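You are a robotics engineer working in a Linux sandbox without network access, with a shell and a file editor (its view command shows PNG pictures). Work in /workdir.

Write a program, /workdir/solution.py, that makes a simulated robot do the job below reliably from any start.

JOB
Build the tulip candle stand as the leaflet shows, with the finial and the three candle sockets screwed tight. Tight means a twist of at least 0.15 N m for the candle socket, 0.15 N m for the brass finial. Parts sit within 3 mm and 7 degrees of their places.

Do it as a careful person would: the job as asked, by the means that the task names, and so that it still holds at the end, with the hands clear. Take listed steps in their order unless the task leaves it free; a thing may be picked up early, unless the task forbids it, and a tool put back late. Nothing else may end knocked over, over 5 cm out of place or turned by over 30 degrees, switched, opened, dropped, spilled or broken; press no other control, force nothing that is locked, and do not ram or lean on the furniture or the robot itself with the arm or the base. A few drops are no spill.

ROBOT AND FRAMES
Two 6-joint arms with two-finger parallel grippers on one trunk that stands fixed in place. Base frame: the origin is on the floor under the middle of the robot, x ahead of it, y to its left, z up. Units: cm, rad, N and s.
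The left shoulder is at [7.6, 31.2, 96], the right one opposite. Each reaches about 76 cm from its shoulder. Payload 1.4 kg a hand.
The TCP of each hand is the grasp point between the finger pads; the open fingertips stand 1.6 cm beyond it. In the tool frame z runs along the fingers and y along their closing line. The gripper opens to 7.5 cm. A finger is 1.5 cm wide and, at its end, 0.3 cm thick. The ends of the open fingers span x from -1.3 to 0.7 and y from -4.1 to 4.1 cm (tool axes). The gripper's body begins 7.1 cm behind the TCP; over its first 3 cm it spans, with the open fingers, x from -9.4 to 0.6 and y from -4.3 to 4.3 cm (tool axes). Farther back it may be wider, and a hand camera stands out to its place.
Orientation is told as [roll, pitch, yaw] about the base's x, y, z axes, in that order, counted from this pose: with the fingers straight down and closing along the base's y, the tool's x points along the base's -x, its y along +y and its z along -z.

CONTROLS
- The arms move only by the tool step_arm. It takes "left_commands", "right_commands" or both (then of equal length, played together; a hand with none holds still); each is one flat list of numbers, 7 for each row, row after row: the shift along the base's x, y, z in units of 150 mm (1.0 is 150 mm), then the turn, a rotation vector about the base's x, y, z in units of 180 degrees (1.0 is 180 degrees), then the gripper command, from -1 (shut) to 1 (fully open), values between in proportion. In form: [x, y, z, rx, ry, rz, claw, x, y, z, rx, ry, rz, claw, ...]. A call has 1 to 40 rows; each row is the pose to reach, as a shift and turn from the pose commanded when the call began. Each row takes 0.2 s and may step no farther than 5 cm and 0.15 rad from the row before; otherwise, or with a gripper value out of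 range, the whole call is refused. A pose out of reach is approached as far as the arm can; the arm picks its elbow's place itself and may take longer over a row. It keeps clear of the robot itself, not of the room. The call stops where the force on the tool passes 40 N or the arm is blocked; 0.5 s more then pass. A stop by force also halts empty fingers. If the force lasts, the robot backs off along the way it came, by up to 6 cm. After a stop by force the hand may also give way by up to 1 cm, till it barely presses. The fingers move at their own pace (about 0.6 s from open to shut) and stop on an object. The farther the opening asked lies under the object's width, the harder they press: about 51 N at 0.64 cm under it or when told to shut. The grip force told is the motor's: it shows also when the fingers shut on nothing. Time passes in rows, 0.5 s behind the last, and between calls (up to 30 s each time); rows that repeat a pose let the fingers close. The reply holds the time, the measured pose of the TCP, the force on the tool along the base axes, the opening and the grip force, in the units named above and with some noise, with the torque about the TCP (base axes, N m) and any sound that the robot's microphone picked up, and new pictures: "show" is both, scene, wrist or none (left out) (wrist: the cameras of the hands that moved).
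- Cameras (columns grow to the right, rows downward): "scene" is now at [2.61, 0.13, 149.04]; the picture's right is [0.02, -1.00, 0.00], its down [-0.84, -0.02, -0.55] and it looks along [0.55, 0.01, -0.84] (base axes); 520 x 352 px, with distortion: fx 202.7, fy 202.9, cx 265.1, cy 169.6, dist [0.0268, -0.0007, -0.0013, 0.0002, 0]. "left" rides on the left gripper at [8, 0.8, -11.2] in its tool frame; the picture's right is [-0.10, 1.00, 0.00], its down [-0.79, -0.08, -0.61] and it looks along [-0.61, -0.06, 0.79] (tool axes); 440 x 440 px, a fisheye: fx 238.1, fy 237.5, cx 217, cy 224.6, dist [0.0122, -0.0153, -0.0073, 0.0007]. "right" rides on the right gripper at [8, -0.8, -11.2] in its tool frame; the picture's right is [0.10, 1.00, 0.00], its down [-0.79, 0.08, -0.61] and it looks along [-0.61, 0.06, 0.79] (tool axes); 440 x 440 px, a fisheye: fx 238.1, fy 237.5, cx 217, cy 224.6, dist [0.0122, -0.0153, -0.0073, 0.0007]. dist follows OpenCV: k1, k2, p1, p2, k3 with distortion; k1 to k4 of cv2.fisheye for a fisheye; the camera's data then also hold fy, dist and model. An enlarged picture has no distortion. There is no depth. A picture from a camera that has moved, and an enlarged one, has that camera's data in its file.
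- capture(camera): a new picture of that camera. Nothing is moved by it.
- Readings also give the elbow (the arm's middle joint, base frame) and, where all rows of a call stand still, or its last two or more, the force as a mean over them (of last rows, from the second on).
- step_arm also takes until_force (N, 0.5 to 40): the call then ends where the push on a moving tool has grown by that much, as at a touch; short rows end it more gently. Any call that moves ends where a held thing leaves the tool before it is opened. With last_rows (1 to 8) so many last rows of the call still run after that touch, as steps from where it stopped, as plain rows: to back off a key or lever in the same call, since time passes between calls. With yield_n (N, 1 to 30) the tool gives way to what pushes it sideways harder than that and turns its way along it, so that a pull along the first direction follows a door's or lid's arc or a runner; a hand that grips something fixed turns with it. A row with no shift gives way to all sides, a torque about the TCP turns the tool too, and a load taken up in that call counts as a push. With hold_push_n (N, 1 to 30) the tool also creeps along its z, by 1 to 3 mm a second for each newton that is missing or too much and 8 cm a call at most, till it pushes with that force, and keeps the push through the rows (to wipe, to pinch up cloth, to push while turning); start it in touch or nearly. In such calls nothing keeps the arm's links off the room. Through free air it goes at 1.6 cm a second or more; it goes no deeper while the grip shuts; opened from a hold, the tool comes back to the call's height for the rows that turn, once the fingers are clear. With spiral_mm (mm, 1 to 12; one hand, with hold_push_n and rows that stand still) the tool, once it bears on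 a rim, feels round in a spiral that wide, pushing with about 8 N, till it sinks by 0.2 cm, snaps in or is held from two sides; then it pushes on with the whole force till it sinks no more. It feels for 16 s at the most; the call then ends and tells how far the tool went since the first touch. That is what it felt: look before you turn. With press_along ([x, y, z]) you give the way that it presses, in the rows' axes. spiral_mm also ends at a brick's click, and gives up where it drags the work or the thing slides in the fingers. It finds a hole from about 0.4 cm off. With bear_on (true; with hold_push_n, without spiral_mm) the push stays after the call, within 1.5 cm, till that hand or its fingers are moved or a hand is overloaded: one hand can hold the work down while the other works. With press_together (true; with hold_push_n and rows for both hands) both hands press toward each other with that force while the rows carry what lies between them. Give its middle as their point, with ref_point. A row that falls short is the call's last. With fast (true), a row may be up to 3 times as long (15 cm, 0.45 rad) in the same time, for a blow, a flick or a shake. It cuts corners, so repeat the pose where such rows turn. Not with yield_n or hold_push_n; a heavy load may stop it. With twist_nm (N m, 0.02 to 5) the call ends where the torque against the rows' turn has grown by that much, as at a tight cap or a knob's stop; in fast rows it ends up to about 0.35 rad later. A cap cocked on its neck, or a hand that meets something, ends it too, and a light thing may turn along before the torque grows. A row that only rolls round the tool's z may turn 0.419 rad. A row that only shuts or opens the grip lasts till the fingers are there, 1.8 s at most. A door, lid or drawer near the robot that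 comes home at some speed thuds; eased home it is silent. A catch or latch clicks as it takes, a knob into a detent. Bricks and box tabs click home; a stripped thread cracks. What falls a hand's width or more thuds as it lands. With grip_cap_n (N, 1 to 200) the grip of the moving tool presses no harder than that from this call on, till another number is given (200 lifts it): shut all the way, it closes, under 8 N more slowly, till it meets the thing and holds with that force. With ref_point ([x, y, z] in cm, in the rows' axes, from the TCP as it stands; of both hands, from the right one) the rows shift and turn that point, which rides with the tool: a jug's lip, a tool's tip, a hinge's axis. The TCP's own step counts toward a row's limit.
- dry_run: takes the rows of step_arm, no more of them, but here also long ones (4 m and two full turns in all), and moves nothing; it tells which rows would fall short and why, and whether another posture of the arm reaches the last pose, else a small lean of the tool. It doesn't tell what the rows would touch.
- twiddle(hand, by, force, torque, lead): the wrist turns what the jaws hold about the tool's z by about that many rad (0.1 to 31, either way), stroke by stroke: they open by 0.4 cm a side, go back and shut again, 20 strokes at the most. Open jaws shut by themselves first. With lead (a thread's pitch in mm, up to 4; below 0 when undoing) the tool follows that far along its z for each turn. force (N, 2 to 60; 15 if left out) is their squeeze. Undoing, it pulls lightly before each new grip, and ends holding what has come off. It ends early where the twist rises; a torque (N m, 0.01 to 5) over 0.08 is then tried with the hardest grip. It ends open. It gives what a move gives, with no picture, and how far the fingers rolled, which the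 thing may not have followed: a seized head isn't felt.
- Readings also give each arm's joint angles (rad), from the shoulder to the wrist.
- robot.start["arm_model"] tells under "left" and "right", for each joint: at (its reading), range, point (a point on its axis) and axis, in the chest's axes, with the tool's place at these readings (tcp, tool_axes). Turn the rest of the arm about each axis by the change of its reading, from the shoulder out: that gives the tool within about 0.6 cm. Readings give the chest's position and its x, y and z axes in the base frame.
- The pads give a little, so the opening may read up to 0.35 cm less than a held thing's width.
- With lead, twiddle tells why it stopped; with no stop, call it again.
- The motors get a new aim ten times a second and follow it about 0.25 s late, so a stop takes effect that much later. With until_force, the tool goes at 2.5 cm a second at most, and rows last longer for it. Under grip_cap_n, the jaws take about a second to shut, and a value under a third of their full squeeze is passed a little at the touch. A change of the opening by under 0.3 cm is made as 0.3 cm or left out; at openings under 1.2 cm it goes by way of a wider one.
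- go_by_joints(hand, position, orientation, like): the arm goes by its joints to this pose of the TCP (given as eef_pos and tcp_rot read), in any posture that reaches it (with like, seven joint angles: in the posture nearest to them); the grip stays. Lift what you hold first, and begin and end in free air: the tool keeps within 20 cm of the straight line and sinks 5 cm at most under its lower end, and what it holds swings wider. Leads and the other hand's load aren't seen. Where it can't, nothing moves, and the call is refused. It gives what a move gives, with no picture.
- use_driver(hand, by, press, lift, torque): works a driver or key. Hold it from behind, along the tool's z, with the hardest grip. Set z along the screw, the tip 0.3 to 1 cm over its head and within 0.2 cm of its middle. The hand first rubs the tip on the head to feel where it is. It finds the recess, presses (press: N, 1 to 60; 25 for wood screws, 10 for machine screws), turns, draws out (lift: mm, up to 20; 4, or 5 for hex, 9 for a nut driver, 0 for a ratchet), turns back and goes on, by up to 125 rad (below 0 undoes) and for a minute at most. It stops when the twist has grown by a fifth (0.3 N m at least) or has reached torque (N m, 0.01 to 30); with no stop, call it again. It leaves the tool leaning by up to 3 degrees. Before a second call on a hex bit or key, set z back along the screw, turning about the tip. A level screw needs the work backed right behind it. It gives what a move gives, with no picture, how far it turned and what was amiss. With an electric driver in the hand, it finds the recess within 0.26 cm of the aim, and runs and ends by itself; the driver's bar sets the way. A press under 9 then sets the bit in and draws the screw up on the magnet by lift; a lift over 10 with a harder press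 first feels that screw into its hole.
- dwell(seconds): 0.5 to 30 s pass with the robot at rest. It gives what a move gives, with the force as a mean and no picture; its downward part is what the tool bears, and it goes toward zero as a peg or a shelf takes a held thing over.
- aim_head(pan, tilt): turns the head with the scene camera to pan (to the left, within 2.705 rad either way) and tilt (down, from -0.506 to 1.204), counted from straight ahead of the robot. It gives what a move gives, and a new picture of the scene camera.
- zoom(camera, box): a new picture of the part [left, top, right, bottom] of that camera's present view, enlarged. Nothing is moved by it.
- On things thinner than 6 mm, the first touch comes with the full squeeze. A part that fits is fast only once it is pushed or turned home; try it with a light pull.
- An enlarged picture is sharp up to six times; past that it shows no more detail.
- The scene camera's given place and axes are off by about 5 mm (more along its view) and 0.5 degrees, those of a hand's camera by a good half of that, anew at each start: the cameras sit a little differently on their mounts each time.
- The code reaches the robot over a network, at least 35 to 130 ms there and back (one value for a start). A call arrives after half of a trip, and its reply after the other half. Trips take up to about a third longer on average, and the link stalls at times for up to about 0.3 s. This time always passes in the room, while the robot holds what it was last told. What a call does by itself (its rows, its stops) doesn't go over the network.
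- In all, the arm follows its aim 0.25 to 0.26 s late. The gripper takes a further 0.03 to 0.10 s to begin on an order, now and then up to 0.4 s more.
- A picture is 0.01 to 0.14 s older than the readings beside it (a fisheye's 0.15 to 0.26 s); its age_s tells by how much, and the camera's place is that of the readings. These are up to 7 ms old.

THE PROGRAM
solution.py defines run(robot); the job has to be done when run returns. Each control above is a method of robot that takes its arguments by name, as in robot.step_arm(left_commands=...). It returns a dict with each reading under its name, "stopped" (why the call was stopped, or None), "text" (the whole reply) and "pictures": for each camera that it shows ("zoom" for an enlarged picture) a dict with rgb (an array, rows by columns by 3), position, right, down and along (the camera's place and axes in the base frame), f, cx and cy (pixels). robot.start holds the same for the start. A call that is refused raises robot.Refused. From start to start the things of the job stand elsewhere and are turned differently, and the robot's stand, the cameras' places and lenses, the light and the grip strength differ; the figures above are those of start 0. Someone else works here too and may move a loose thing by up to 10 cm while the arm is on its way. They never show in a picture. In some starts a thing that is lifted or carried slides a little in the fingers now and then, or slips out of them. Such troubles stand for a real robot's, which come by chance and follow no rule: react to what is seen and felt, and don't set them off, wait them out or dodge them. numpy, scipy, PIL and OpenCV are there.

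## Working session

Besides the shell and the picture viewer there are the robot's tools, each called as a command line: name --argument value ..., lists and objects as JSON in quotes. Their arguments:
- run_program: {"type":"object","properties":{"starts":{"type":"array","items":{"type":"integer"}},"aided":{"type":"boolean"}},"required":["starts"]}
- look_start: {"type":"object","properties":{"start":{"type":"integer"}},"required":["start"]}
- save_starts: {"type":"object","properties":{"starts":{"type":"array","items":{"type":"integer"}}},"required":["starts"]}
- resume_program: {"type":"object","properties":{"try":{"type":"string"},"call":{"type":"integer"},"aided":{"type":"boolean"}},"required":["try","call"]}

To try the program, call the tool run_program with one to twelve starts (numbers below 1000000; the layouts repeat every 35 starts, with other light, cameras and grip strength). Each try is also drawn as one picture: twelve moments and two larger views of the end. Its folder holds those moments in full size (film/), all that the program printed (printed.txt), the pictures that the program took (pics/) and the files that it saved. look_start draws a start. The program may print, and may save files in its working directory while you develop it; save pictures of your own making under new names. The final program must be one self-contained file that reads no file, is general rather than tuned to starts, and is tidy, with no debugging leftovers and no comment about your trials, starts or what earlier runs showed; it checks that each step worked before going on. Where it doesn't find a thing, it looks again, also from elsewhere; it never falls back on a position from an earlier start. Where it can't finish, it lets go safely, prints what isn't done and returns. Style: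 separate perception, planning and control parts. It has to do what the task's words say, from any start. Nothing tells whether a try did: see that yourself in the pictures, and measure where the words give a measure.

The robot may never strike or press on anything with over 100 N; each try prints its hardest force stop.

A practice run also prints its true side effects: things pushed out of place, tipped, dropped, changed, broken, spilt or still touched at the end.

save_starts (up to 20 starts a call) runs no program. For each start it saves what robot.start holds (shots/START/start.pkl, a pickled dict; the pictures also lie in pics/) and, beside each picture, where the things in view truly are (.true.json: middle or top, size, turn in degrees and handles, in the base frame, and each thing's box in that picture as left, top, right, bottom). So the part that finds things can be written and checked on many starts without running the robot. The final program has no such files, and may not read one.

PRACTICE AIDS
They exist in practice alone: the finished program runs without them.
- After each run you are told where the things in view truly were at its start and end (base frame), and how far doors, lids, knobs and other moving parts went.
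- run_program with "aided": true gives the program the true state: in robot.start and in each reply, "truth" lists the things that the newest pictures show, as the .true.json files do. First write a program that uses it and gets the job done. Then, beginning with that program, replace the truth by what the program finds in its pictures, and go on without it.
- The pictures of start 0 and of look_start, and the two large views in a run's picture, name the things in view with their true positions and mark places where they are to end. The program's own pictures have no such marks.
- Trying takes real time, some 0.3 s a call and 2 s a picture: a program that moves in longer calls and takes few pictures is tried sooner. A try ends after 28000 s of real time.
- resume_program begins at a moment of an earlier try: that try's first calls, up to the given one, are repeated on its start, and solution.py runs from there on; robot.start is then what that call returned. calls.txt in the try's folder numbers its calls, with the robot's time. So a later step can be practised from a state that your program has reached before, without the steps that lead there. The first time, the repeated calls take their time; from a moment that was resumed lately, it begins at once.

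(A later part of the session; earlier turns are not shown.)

View /workdir/v/a.png

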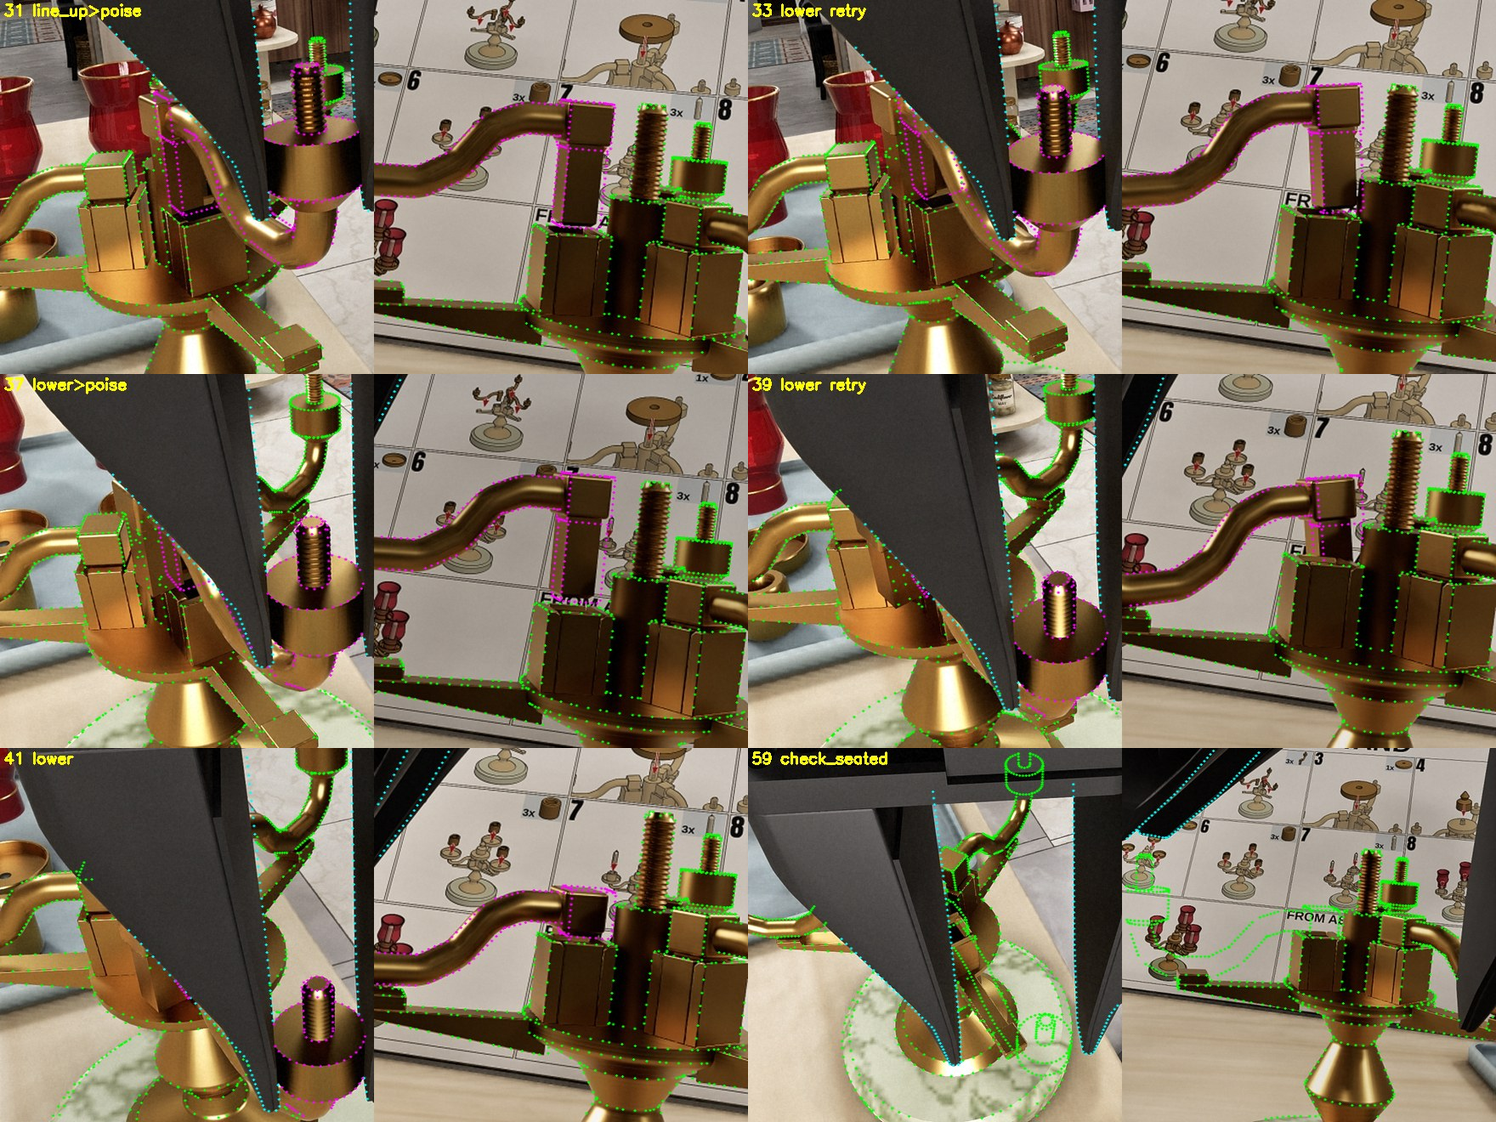

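```bash
cd /workdir; sed -n '141,166p;199,233p' runs/015_start0/printed.txt | cut -c1-165 | sed 's/0.00\/0/-/g'; grep -h "turn\|start_thread" runs/015_start2/printed.txt | cut -c5-60 | sed -n '1,3p;15,30p'
```

```text
STEP pan1 clock 0 [48.2 -6.1 87.9]
    choose_fetch right at [ 38.1 -23.5  74.4] tilt 30 az 0
  #55 pick>approach: right 0.75/147 d0.2; glass 0.68/94 d4.9; pan 0.53/368 d4.8; pan 0.64/363 d4.8; socket 0.70/147 d4.0
  #56 pick>approach: right 0.64/104 d0.1; pan 0.46/364 d0.7
    clasp w 5.60 sq 20
  #57 pick: right 0.55/84 d0.0; pan 0.51/363 d0.9
  #58 line_up: right 0.73/134,0.67/68 d0.0; pan 0.67/361,0.23/239 d0.4; foot 0.65/213,0.15/73 d3.6; branch 0.64/200,0.17/180 d2.4; disc 0.62/72,0.18/78 d1.8
    inspect miss [ 0.2 -0.6 53.1  1.  -0.2  0. ] sd [0.3 0.4 0.3]
  #59 line_up>poise: right 0.59/98,0.45/74 d0.0; pan 0.60/359,0.16/248 d0.5; foot 0.61/38,- d0.6; branch 0.70/115,0.20/135 d0.6
    inspect miss [-0.4  0.8 15.4  0.1 -0.1  0. ] sd [0.2 0.2 0.2]
    align [-0.3 -0.3 15.3  0.1 -0.6  0. ]
    align [ 0.7  1.   7.4  0.5 -0.8  0. ]
  #60 lower: right 0.64/112,0.45/80 d0.1; pan 0.61/345,0.13/244 d0.1; foot 0.67/54,0.16/19 d1.0; branch 0.61/107,0.07/89 d0.8
    inspect miss [ 1.6  1.9 -0.1  0.9 -1.2  0. ] sd [0.2 0.2 0.2]
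  #61 check_seated: right 0.61/66,0.55/44 d0.0; foot 0.73/141,0.09/43 d1.1; branch 0.66/110,0.08/124 d0.9; pan 0.62/354,0.17/341 d2.2
    inspect miss [1.1 0.6 0.4 0.2 0.2 0. ] sd [0.1 0.2 0.2]
  #62 check_seated retry: right 0.61/66,0.52/44 d0.0; foot 0.73/141,0.11/43 d1.1; branch 0.66/110,0.09/124 d0.8; pan 0.62/351,0.23/341 d2.9
== checkpoint pan2 at call 344
STEP pan2 clock 0 [39.3  5.6 87.9]
    choose_fetch right at [ 46.7 -24.   74.4] tilt 30 az 0
  #63 pick>approach: right 0.72/148 d0.1; glass 0.82/90 d4.1; pan 0.04/368 d3.9; pan 0.64/361 d3.0; socket 0.68/164 d3.9
Trouble: the wax pan is not where it was
  #64 survey: foot 0.57/389 d5.1; branch 0.63/201 d5.0; branch 0.46/197 d5.1; branch 0.51/96 d4.7; pan 0.66/355 d3.9
  #65 survey: glass -,-,0.74/447 d2.3; glass -,-,0.72/419 d2.7; glass -,-,0.71/449 d0.9; pan 0.66/371,-,0.64/371 d1.8; pan 0.65/26
    survey lost [] foot [40.4 -3.2 73.8]
    choose_fetch right at [ 39.7 -23.6  74.4] tilt 30 az 0
STEP socket1 clock 0 [48.2 -6.4 88.1]
    choose_fetch right at [ 47.1 -16.3  74.4] tilt 30 az 40
  #80 pick>approach: right 0.77/146 d0.0; foot 0.73/302 d2.8; socket 0.70/54 d1.9; socket 0.73/171 d2.4; socket 0.70/164 d2.1
  #81 pick>approach: right 0.67/132 d0.0; socket 0.75/163 d1.1
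    clasp w 2.83 sq 25
  #82 pick: right 0.55/110 d0.0; socket 0.62/139 d0.6
  #83 line_up: right 0.62/118,0.43/94 d0.0; socket 0.65/139,0.63/87 d1.8; foot 0.62/316,- d3.0; branch 0.59/107,0.20/6 d2.5; pan 0.60/355,0.60/273 d1.9
    inspect miss [ 1.7 -1.2 54.1  0.3  0.3  0. ] sd [0.2 0.3 0.2]
  #84 line_up>poise: right 0.56/108,0.36/79 d0.0; socket 0.67/139,0.52/75 d0.3; foot 0.62/173,- d0.4; branch 0.64/73,0.00/3 d0.4; pan 0.66/278,0.52/236 d0.4
    inspect miss [-0.4 -0.6 16.   0.4  0.   0. ] sd [0.1 0.2 0.2]
    align [ 0.5  0.5 15.5  0.4 -0.1  0. ]
  #85 lower: right 0.58/117,0.46/64 d0.0; socket 0.65/139,0.53/60 d0.3; foot 0.59/174,- d0.8; branch 0.64/69,- d0.7; pan 0.65/250,0.54/226 d0.7
    inspect miss [ 0.9  0.8  3.5  1.1 -0.1  0. ] sd [0.1 0.2 0.2]
    turn 110 deg T [0.01 0.02 0.04] f [-2.5 -4.3  0.3] w 2.83
    start_thread True miss [ 2.2  0.7  4.9 -0.  -0.4  0. ] f [-1.8 -2.1 -3.5]
    choose_stroke right tilt 15 angle 140
  #86 screw: right 0.66/142 d0.0; foot 0.58/257 d0.5; branch 0.59/43 d0.7; pan 0.57/253 d1.0; socket 0.59/176 d1.8
    inspect miss [1.1 0.3 3.8 1.1 1.  0. ] sd [0.3 0.5 0.5]
    turn 140 deg T [-0.03 -0.05 -0.01] f [-1.6 -1.6  0.5] w 2.83
    turn 140 deg T [-0.04  0.1   0.02] f [-1.7 -1.8  0.4] w 2.80
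    turn 140 deg T [-0.03  0.06  0.03] f [-2.4 -2.5 -0.9] w 2.76
  #87 screw: right 0.66/141 d0.0; foot 0.54/233 d1.7; branch 0.54/41 d1.7; pan 0.60/253 d2.9; socket 0.62/177 d3.4
    inspect miss [ 1.5 -0.1  2.7  0.9  0.9  0. ] sd [0.3 0.3 0.4]
    turn 140 deg T [-0.11  0.11  0.  ] f [-2.8 -1.5  0.1] w 2.80
    turn 140 deg T [-0.15  0.13 -0.01] f [-1.7 -0.9  1.8] w 2.80
    turn 140 deg T [ 0.14 -0.07  0.06] f [-3.9 -2.8  0.9] w 2.76
  #88 screw: right 0.68/144 d0.0; foot 0.54/251 d0.5; branch 0.52/40 d0.5; pan 0.59/245 d1.1; socket 0.60/176 d1.7
    inspect miss [ 1.6 -0.1  1.8  0.9  0.8  0. ] sd [0.2 0.3 0.3]
    turn 140 deg T [-0.01 -0.05  0.06] f [ 0.1 -0.4  1.9] w 2.66
    turn 140 deg T [ 0.12 -0.06  0.31] f [-5.  -1.9  1.8] w 2.66
  #89 screw: right 0.66/143 d0.0; foot 0.55/247 d0.5; branch 0.49/38 d0.5; pan 0.60/245 d1.2; socket 0.59/175 d1.6
    inspect miss [ 1.5 -0.3  1.1  1.   0.8  0. ] sd [0.2 0.3 0.3]
  #90 check_seated: right 0.55/82 d0.0; foot 0.27/153 d0.9; branch 0.75/69 d0.5; pan 0.55/282 d0.5; socket 0.69/184 d0.8
    inspect miss [ 0.4 -0.2  1.   0.8 -0.5  0. ] sd [0.3 0.4 0.5]
== checkpoint socket2 at call 508
turn 110 deg T [-0.04 -0.11  0.05] f [-5.3  2.2 -0.2] w 
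start_thread True miss [-1.4  0.9  8.   0.2 -0.6  0. ] f
turn 140 deg T [0.01 0.04 0.03] f [-5.1  2.  -0.6] w 2.6
turn 140 deg T [-0.01 -0.08  0.04] f [-6.1  3.3 -0.2] w 
turn 140 deg T [ 0.   -0.04 -0.01] f [-4.3  1.8  0.4] w 
turn 140 deg T [ 0.03 -0.02  0.18] f [-4.3  0.7 -0.8] w 
turn 140 deg T [-0.04 -0.08  0.31] f [-5.6  1.9 -0.3] w 
```

```bash
cd /workdir; ls; wc -l src/*
```

```text
__pycache__
a1.py
a2.py
a3.py
a4.py
a5.py
a6.py
a7.py
base0.py
c1.py
c2.py
calib.pkl
cams.pkl
cams2.pkl
cams3.pkl
dev.py
e1.py
e2.py
e3.py
e4.py
e5.py
ed.py
failed.patch
fr.py
kin.py
lib.py
lint.py
m1.py
m2.py
m3.py
mk.sh
models.py
mont.py
off.py
old
par.json
pics
runs
shapefit.py
shots
solution.py
src
start0
t1.py
t2.py
t3.py
t4.py
t5.py
t6.py
t7.py
t8.py
t9.py
v
view.py
x1.py
x2.py
x3.py
x4.py
x5.py
xjob.py
   146 src/10_geom.py
   149 src/20_shape.py
   133 src/25_parts.py
   108 src/30_estimate.py
   334 src/35_fit.py
    99 src/37_find.py
   197 src/40_eyes.py
   351 src/50_plan.py
   298 src/60_arm.py
   282 src/70_skills.py
   148 src/80_job.py
  2245 total
Pick: correct laterally at hover first, then go straight down, check force; fit neighbours too (013_start2 hit the cup by a diagonal move). off.py = offline harness (boot(), load()).
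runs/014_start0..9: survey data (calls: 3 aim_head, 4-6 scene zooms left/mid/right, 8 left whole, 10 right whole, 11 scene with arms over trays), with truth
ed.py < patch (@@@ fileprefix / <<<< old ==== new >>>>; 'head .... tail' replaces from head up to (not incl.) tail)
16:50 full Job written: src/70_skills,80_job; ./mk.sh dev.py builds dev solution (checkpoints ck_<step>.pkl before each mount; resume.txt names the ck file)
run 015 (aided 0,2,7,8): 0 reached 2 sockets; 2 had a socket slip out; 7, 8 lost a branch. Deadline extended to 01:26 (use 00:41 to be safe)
```

```bash
cd /workdir; cat src/00* src/10* src/20* src/25*
```

```text
import math
from functools import cached_property
from itertools import combinations

import cv2
import numpy as np
from scipy.linalg import block_diag
from scipy.spatial import ConvexHull
from scipy.spatial.transform import Rotation


class Trouble(Exception):
    """A step did not go as it should."""


# =====================================================================================
# Geometry (centimetres and radians; a pose is a 4 x 4 matrix)
# =====================================================================================

X, Y, Z = np.eye(3)
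DEG = math.pi / 180
FINGERS_DOWN = np.diag([-1.0, 1.0, -1.0])


def unit(v):
    v = np.asarray(v, float)
    return v / np.maximum(np.linalg.norm(v, axis=-1, keepdims=True), 1e-12)


def rot(vector):
    return cv2.Rodrigues(np.array(vector, float))[0]


def rotvec(matrix):
    return Rotation.from_matrix(matrix).as_rotvec()


def square_up(matrix):
    left, _, right = np.linalg.svd(matrix)
    return left @ right


def pose(position=(0, 0, 0), axes=None):
    out = np.eye(4)
    out[:3, 3] = position
    if axes is not None:
        out[:3, :3] = axes
    return out


def upright(position, yaw=0.0):
    return pose(position, rot(Z * yaw))


def inv(a):
    return pose(-a[:3, :3].T @ a[:3, 3], a[:3, :3].T)


def apply(a, points):
    return np.asarray(points, float) @ a[:3, :3].T + a[:3, 3]


def shifted(a, shift):
    return pose(a[:3, 3] + shift, a[:3, :3])


def nudged(a, twist):
    """The pose shifted by twist[:3] and turned about its own origin by twist[3:]."""
    return pose(a[:3, 3] + twist[:3], rot(twist[3:]) @ a[:3, :3])


def difference(a, b):
    """The twist that nudges b into a."""
    return np.r_[a[:3, 3] - b[:3, 3], rotvec(a[:3, :3] @ b[:3, :3].T)]


def between(a, b, share):
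    return nudged(a, share * difference(b, a))


def lever(arm):
    """Carries a twist about one point over to a point that lies arm away from it."""
    out = np.eye(6)
    out[:3, 3:] = [[0, arm[2], -arm[1]], [-arm[2], 0, arm[0]], [arm[1], -arm[0], 0]]
    return out


def both(axes):
    """Turns the two halves of a twist."""
    out = np.zeros((6, 6))
    out[:3, :3] = out[3:, 3:] = axes
    return out


def turned_about(a, point, angle):
    """The pose turned about the vertical through a point."""
    return upright(point, angle) @ pose(-np.asarray(point)) @ a


def turn_between(a, b):
    """The shortest rotation that takes direction a to direction b."""
    axis = np.cross(a, b)
    return rot(unit(axis) * math.atan2(np.linalg.norm(axis), np.dot(a, b)))


def heading(azimuth):
    return np.array([math.cos(azimuth), math.sin(azimuth), 0.0])


def azimuth_of(v):
    return math.atan2(v[1], v[0])


def wrap(angle, period=2 * math.pi):
    return (angle + period / 2) % period - period / 2


def ramp(values, low, high):
    return np.clip((values - low) / (high - low), 0, 1)


def lean_of(a):
    return math.acos(min(1.0, max(-1.0, a[2, 2])))


def pointing(azimuth, tilt):
    """Tool axes with the closing line level and the fingers tilted from straight down toward an azimuth."""
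    return rot(Z * azimuth) @ rot(-Y * tilt) @ FINGERS_DOWN


def attitude(tool):
    """The azimuth and the tilt in which a tool is pointing."""
    return azimuth_of(tool[:3, 1]) - math.pi / 2, math.pi - lean_of(tool)


def eased(count):
    t = np.arange(1, count + 1) / count
    return t * t * (3 - 2 * t)


def line(start, goal, stride=1.5):
    """Tool poses, one a row, along a straight way that begins and ends gently."""
    twist = difference(goal, start)
    count = math.ceil(1.5 * max(np.linalg.norm(twist[:3]) / stride, np.linalg.norm(twist[3:]) / 0.08) + 0.5)
    return [nudged(start, share * twist) for share in eased(count)]


# =====================================================================================
# Perception: shapes, with the edges that they show and the sight lines that they block
# =====================================================================================

class Shape:
    """A rigid body made of turned surfaces and convex blocks."""

    def __init__(self, spacing=0.15, error=0.03):
        self.spacing, self.error = spacing, error
        self.cones = []
        self.blocks = []
        self.creases = []
        self.flanks = []
        self.reach, self.packed = 0.0, None

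    def lathe(self, profile, at=None, smooth=(), silent=(), colour=0):
        """A surface turned about z from (radius, height) points, with the material on their left.

        Corners listed in smooth show an edge only as an outline; faces listed in silent show none.
        """
        at = np.eye(4) if at is None else at
        profile = np.asarray(profile, float)
        self.reach = max(self.reach, np.linalg.norm(at[:3, 3]) + np.linalg.norm(profile, axis=1).max())
        step = unit(np.diff(profile, axis=0))
        normals = np.c_[step[:, 1], -step[:, 0]]
        for i, ((r0, z0), (r1, z1)) in enumerate(zip(profile[:-1], profile[1:])):
            self.cones.append(np.r_[at[:3, 3], at[:3, 2], r0, z0, r1, z1])
            if abs(z1 - z0) > 0.1 and normals[i, 0] > 0 and i not in silent:
                count = max(1, round(math.hypot(r1 - r0, z1 - z0) / self.spacing))
                for t in (np.arange(count) + 0.5) / count:
                    self.flanks.append(np.r_[at[:3, 3], at[:3, 2], r0 + t * (r1 - r0), z0 + t * (z1 - z0),
                                             normals[i], colour])
        for i in range(1, len(profile) - 1):
            radius, height = profile[i]
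            if radius < 0.05 or (i in silent and i - 1 in silent):
                continue
            count = max(12, round(2 * math.pi * radius / self.spacing))
            angle = np.arange(count) * 2 * math.pi / count
            out = np.outer(np.cos(angle), at[:3, 0]) + np.outer(np.sin(angle), at[:3, 1])
            up = at[:3, 2]
            self.creases.append(np.c_[at[:3, 3] + radius * out + height * up, np.cross(up, out),
                                      normals[i - 1, 0] * out + normals[i - 1, 1] * up,
                                      normals[i, 0] * out + normals[i, 1] * up,
                                      np.full(count, i not in smooth), np.full(count, colour)])
        return self

    def tube(self, path, radius):
        """A bent rod through the given points."""
        path = np.asarray(path, float)
        for a, b in zip(path[:-1], path[1:]):
            self.lathe([(radius, 0), (radius, np.linalg.norm(b - a))], pose(a, turn_between(Z, unit(b - a))))
        return self

    def block(self, corners, at=None, edges=True, colour=0):
        """A convex block from its corners."""
        corners = np.asarray(corners, float) if at is None else apply(at, corners)
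        self.reach = max(self.reach, np.linalg.norm(corners, axis=1).max())
        planes = ConvexHull(corners).equations
        _, first = np.unique(np.round(planes, 4) + 0.0, axis=0, return_index=True)
        planes = planes[np.sort(first)]
        self.blocks.append(planes)
        if edges:
            on = np.abs(corners @ planes[:, :3].T + planes[:, 3]) < 1e-3
            for i in range(len(corners)):
                for j in range(i):
                    faces = np.flatnonzero(on[i] & on[j])
                    if len(faces) == 2:
                        self.edge(corners[i], corners[j], *planes[faces, :3], colour=colour)
        return self

    def box(self, x, y, z, at=None, edges=True, colour=0):
        return self.block([(a, b, c) for a in x for b in y for c in z], at, edges, colour)

    def edge(self, a, b, normal_a, normal_b, colour=0, crease=True):
        """A straight edge between two faces; unless it is a crease it shows only as an outline."""
        count = max(1, round(np.linalg.norm(b - a) / self.spacing))
        t = (np.arange(count) + 0.5) / count
        self.creases.append(np.c_[a + np.outer(t, b - a),
                                  np.tile(np.r_[unit(b - a), normal_a, normal_b, crease, colour], (count, 1))])
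        return self

    def pack(self):
        if self.packed is None:
            most = max([len(b) for b in self.blocks], default=1)
            blocks = np.array([np.vstack([b] + [b[:1]] * (most - len(b))) for b in self.blocks]).reshape(-1, most, 4)
            creases = np.vstack(self.creases) if self.creases else np.zeros((0, 14))
            self.packed = np.array(self.cones).reshape(-1, 10), blocks, creases, np.array(self.flanks).reshape(-1, 11)
        return self.packed

    def edges(self, eye):
        """Edge points as seen from eye: place, tangent, outward normal, is outline, can show, colour."""
        _, _, creases, flanks = self.pack()
        view = unit(eye - creases[:, :3])
        facing_a, facing_b = (np.sum(view * creases[:, k:k + 3], axis=1) for k in (6, 9))
        outline = facing_a * facing_b < 0
        shows = outline | ((creases[:, 12] > 0) & (facing_a > 0) & (facing_b > 0))
        parts = [(creases[:, :3], creases[:, 3:6], unit(creases[:, 6:9] + creases[:, 9:12]), outline, shows,
                  creases[:, 13])]
        origin, axis = flanks[:, :3], flanks[:, 3:6]
        radius, height, n_out, n_up = (flanks[:, k, None] for k in range(6, 10))
        eye_up = np.sum((eye - origin) * axis, axis=1, keepdims=True)
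        across = eye - origin - eye_up * axis
        distance = np.maximum(np.linalg.norm(across, axis=1, keepdims=True), 1e-9)
        cosine = (radius - n_up / n_out * (eye_up - height)) / distance
        exists = np.abs(cosine[:, 0]) < 0.98
        cosine = np.clip(cosine, -1, 1)
        for side in (1, -1):
            out = (cosine * across + side * np.sqrt(1 - cosine ** 2) * np.cross(axis, across)) / distance
            parts.append((origin + radius * out + height * axis, n_out * axis - n_up * out,
                          n_out * out + n_up * axis, exists, exists, flanks[:, 10]))
        return [np.concatenate(column) for column in zip(*parts)]

    def hides(self, eye, points):
        """Which of the points this shape hides from eye."""
        cones, blocks, _, _ = self.pack()
        rays = points - eye
        hidden = np.zeros(len(points), bool)
        nearest = eye + rays * np.clip(-rays @ eye / np.sum(rays * rays, axis=1), 0, 1)[:, None]
        if not np.any(np.linalg.norm(nearest, axis=1) < self.reach):
            return hidden
        with np.errstate(divide='ignore', invalid='ignore'):
            if len(cones):
                offset, axis = eye - cones[:, :3], cones[:, 3:6]
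                r0, z0, r1, z1 = cones[:, 6:].T
                eye_up, ray_up = np.sum(offset * axis, axis=1), rays @ axis.T
                aa = np.sum(rays * rays, axis=1)[:, None] - ray_up ** 2
                ab = rays @ offset.T - ray_up * eye_up
                bb = np.sum(offset * offset, axis=1) - eye_up ** 2
                flat = np.abs(z1 - z0) < 1e-3
                t = (z0 - eye_up) / ray_up
                square = aa * t * t + 2 * ab * t + bb
                hit = flat & (t > 0) & (t < 1) & ((square - r0 ** 2) * (square - r1 ** 2) < 0)
                slope = (r1 - r0) / np.where(flat, 1, z1 - z0)
                base = r0 + slope * (eye_up - z0)
                a, b, c = aa - (slope * ray_up) ** 2, ab - base * slope * ray_up, bb - base ** 2
                root = np.sqrt(b * b - a * c)
                for t in ((root - b) / a, (-root - b) / a):
                    height = eye_up + t * ray_up
                    hit |= ~flat & (t > 0) & (t < 1) & ((height - z0) * (height - z1) < 0)
                hidden |= hit.any(axis=1)
            if len(blocks):
                rate = np.einsum('bfk,nk->nbf', blocks[:, :, :3], rays)
                t = -(blocks[:, :, :3] @ eye + blocks[:, :, 3]) / rate
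                enters = np.where(rate < 0, t, 0).max(axis=2)
                leaves = np.where(rate >= 0, t, 1).min(axis=2)
                hidden |= (enters < np.minimum(leaves, 1)).any(axis=1)
        return hidden


# =====================================================================================
# What the parts look like, where they go and how they are held
# =====================================================================================

POCKET_RADIUS, PLATE_TOP, POCKET_TOP, POST_TOP, STUD_TOP = 1.8, 10.5, 12.5, 13.4, 15.8
CUP_REACH, CUP_TOP, CUP_STUD_TOP, PEG_TOP = 6.6, 3.6, 4.8, 3.1
FOOT_RADIUS, FOOT_HEEL = 6.8, 5.7
TRAY_FLOOR = 0.6
FULL_OPENING = 7.5
THIRD = 2 * math.pi / 3


def foot_shape():
    shape = Shape().lathe([
        (0, 0), (6.8, 0), (6.8, 2.0), (6.2, 2.6), (3.6, 2.6), (3.0, 3.2), (1.1, 4.2), (0.9, 4.95), (1.75, 6.42),
        (0.79, 8.42), (1.39, 9.39), (2.9, 10.18), (2.9, PLATE_TOP), (0.85, PLATE_TOP), (0.85, POST_TOP),
        (0.37, POST_TOP), (0.37, STUD_TOP - 0.08), (0.29, STUD_TOP), (0, STUD_TOP)])
    for k in range(3):
        at = upright((0, 0, 0), k * THIRD)
        shape.box((POCKET_RADIUS - 0.82, POCKET_RADIUS + 0.82), (-0.82, 0.82), (PLATE_TOP + 0.002, POCKET_TOP), at)
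        shape.block([(x, y, z) for y in (-0.38, 0.38)
                     for x, z in ((2.3, 9.59), (2.3, 10.49), (6.98, 10.29), (6.98, 10.49))], at)
        shape.box((5.94, 6.98), (-0.484, 0.484), (10.492, 10.88), at)
    return shape


def branch_shape():
    shape = Shape().box((-0.55, 0.55), (-0.55, 0.55), (1.95, PEG_TOP)).box((-0.5, 0.5), (-0.5, 0.5), (0, 1.948))
    shape.tube([(x, 0, z) for x, z in ((0.55, 2.585), (1.46, 2.585), (2.27, 2.31), (3.19, 1.25), (4.06, 0.81),
                                       (5.45, 0.79), (6.33, 1.27), (6.66, 2.16))], 0.38)
    return shape.lathe([(0, 2.39), (0.48, 2.39), (0.88, 2.59), (0.88, CUP_TOP), (0.27, CUP_TOP),
                        (0.27, CUP_STUD_TOP - 0.08), (0.19, CUP_STUD_TOP), (0, CUP_STUD_TOP)], pose((CUP_REACH, 0, 0)))


def candle_shape():
    return turned([(0, 0), (0.7, 0), (0.7, 5.59), (0.31, 6.2), (0, 6.2)], smooth=(2,))


def turned(profile, smooth=()):
    return Shape().lathe(profile, smooth=smooth)


class Kind:
    """One kind of part.

    bulk lists upright cylinders (x, y, radius, bottom, top) that enclose it. It is gripped on a round side of
    grip_radius that stands grip_at along its x, with the fingertips tip_height above its bottom. stored is its shape
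    together with its holder. A search for it begins where its tint shows, taken as the point mark, and must score likeness.
    """

    def __init__(self, name, shape, bulk, weight, grip_radius, tip_height, squeeze, likeness, grip_at=0.0,
                 count=3, tint='brass', mark=None, stored=None, yaws=(0.0,), screws=False):
        self.name, self.shape, self.bulk, self.weight = name, shape, np.array(bulk, float), weight
        self.count, self.tint, self.stored, self.likeness = count, tint, stored or shape, likeness
        self.rests, self.round, self.screws = [upright((0, 0, 0), yaw) for yaw in yaws], len(yaws) == 1, screws
        self.grip_radius, self.tip_height, self.squeeze, self.grip_at = grip_radius, tip_height, squeeze, grip_at
        self.opening = min(2 * grip_radius + 1.6, FULL_OPENING)
        self.height = self.bulk[:, 4].max()
        self.lift = max(3.5, self.height - tip_height + 0.6)
        back, front = np.min(self.bulk[:, 0] - self.bulk[:, 2]), np.max(self.bulk[:, 0] + self.bulk[:, 2])
        self.middle = np.array([(back + front) / 2, 0, self.height / 2])
        self.size = math.hypot(front - back, self.height) / 2
        self.mark = self.middle if mark is None else np.array(mark, float)
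        self.grip_point = np.array([grip_at, 0, tip_height + 0.6])

    def __repr__(self):
        return self.name


FOOT = Kind('foot', foot_shape(),
            [(0, 0, 6.8, 0, 2.6), (0, 0, 2.9, 2.6, POCKET_TOP), (0, 0, 0.85, POCKET_TOP, POST_TOP),
             (0, 0, 0.4, POST_TOP, STUD_TOP)]
            + [(*(r * heading(k * THIRD))[:2], 0.7, 9.7, 10.9) for k in range(3) for r in (3.6, 5.0, 6.4)],
            weight=17.0, grip_radius=0.48, tip_height=10.0, squeeze=200, likeness=0.28, grip_at=6.46,
            count=1, mark=(0, 0, PLATE_TOP), yaws=np.arange(0, 120, 6) * DEG)
BRANCH = Kind('branch', branch_shape(),
              [(0, 0, 0.8, 0, PEG_TOP), (1.6, 0, 0.7, 1.9, 3.0), (3.0, 0, 0.7, 0.8, 2.3), (4.4, 0, 0.7, 0.4, 1.2),
               (CUP_REACH, 0, 0.9, 0.6, CUP_TOP), (CUP_REACH, 0, 0.3, CUP_TOP, CUP_STUD_TOP)],
              weight=0.8, grip_radius=0.88, tip_height=2.3, squeeze=200, likeness=0.33, grip_at=CUP_REACH,
              mark=(3.3, 0, 1.2), stored=branch_shape().box((-1.0, 1.0), (-1.0, 1.0), (0, 1.8), edges=False),
              yaws=np.arange(0, 360, 10) * DEG)
DISC = Kind('locking disc', turned([(0.42, 0.01), (0.42, 0), (2.59, 0), (2.59, 0.9), (0.42, 1.1), (0.42, 0.01)]),
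            [(0, 0, 2.6, 0, 1.1)], weight=0.8, grip_radius=2.59, tip_height=0.15, squeeze=25, likeness=0.55, count=1)
FINIAL = Kind('finial', turned([(0, 0), (1.33, 0), (1.33, 1.8), (0.5, 2.41), (0.78, 3.09), (0.13, 4.3), (0, 4.3)]),
              [(0, 0, 1.35, 0, 2.1), (0, 0, 0.8, 2.1, 4.3)], weight=0.5, grip_radius=1.33, tip_height=0.35, squeeze=25,
              likeness=0.45, count=1, mark=(0, 0, 1.2), screws=True)
PAN = Kind('wax pan', turned([(0.36, 0.01), (0.36, 0), (2.78, 0), (2.78, 0.96), (2.66, 0.96), (2.66, 0.15), (0.36, 0.15),
                              (0.36, 0.01)]),
           [(0, 0, 2.8, 0, 1.0)], weight=0.3, grip_radius=2.78, tip_height=0.15, squeeze=20, likeness=0.5)
SOCKET = Kind('candle socket', turned([(0, 0), (1.435, 0), (1.435, 2.4), (1.28, 2.7), (0.9, 2.7), (0.75, 2.52), (0.75, 1.2),
                                       (0, 1.2)], smooth=(2, 5)),
              [(0, 0, 1.45, 0, 2.7)], weight=0.5, grip_radius=1.435, tip_height=1.15, squeeze=25, likeness=0.6, screws=True)
CANDLE = Kind('candle', candle_shape(), [(0, 0, 0.7, 0, 6.7)], weight=0.1, grip_radius=0.7, tip_height=2.8, squeeze=12,
              likeness=0.38, tint='wax', stored=candle_shape().lathe([(0, 0), (1.385, 0), (1.385, 1.4), (0.7, 1.4)]))
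GLASS = Kind('glass', turned([(1.7, 0.01), (1.7, 0), (1.88, 0), (1.88, 1.68), (1.88, 2.19), (2.76, 4.34), (2.52, 5.66),
                              (2.3, 7.18), (2.82, 9.04), (2.61, 9.04), (2.1, 7.18), (1.7, 0.01)], smooth=(4, 5, 6, 7, 10)),
             [(0, 0, 1.9, 0, 2.5), (0, 0, 2.85, 2.5, 9.05)], weight=0.5, grip_radius=2.8, tip_height=3.6, squeeze=15,
             likeness=0.3, tint='ruby')
SEARCH_ORDER = FOOT, GLASS, BRANCH, PAN, DISC, SOCKET, FINIAL, CANDLE

# The leaflet's steps: the kind, the kind that carries it, its poses on that, and how far above them it begins to enter.
LEAFLET = [
    (BRANCH, FOOT, [upright(POCKET_RADIUS * heading(k * THIRD) + PLATE_TOP * Z, k * THIRD) for k in range(3)], 2.0),
    (DISC, FOOT, [pose((0, 0, 13.6))], 2.2),
    (FINIAL, FOOT, [pose((0, 0, 14.7))], 1.1),
    (PAN, BRANCH, [pose((CUP_REACH, 0, CUP_TOP))], 1.2),
    (SOCKET, BRANCH, [pose((CUP_REACH, 0, CUP_TOP + 0.15))], 1.05),
    (CANDLE, BRANCH, [pose((CUP_REACH, 0, CUP_TOP + 1.35))], 1.5),
    (GLASS, BRANCH, [pose((CUP_REACH, 0, CUP_TOP + 0.15))], 7.9)]

FINGER_TIP = np.array([0.69, 0.0, 1.45])
FINGER_SECTIONS = np.array([
    [(0.69, 0.0, 1.45), (-0.43, 0.0, 1.44), (-0.43, 0.28, 1.44), (0.69, 0.28, 1.45)],
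    [(0.68, 0.02, -0.4), (-2.03, 0.02, -0.4), (-2.03, 0.69, -0.4), (0.68, 0.49, -0.4)],
    [(0.62, 0.11, -3.7), (-4.4, 0.11, -3.7), (-4.4, 0.93, -3.7), (0.62, 1.82, -3.7)],
    [(0.6, 0.2, -7.1), (-9.4, 0.2, -7.1), (-9.4, 1.5, -7.1), (0.6, 2.6, -7.1)]])


def gripper_shape(opening):
    """The two fingers, of which the outlines near the tips are known well, and the body behind them."""
    shape = Shape(0.15, 0.1)
    for side in (1, -1):
        sections = (FINGER_SECTIONS + (0, opening / 2, 0)) * (1, side, 1)
        for i, (near, far) in enumerate(zip(sections[:-1], sections[1:])):
            shape.block(np.vstack([near, far]), edges=False)
            normals = unit(np.cross(np.roll(far, -1, 0) - near, far - np.roll(near, -1, 0)))
            normals *= np.sign(np.sum(normals * (near - near.mean(axis=0)), axis=1, keepdims=True))
            for j in range(4 if i < 2 else 0):
                shape.edge(near[j], far[j], normals[j - 1], normals[j], crease=False)
                if i == 0:
                    shape.edge(near[j], near[(j + 1) % 4], normals[j], Z, crease=False)
    return shape.box((-9.4, 0.6), (-4.6, 4.6), (-10.1, -7.1), edges=False).box((-7.4, -1.4), (-3, 3), (-20, -10.1), edges=False)cat: 'src/00*': No such file or directory
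```

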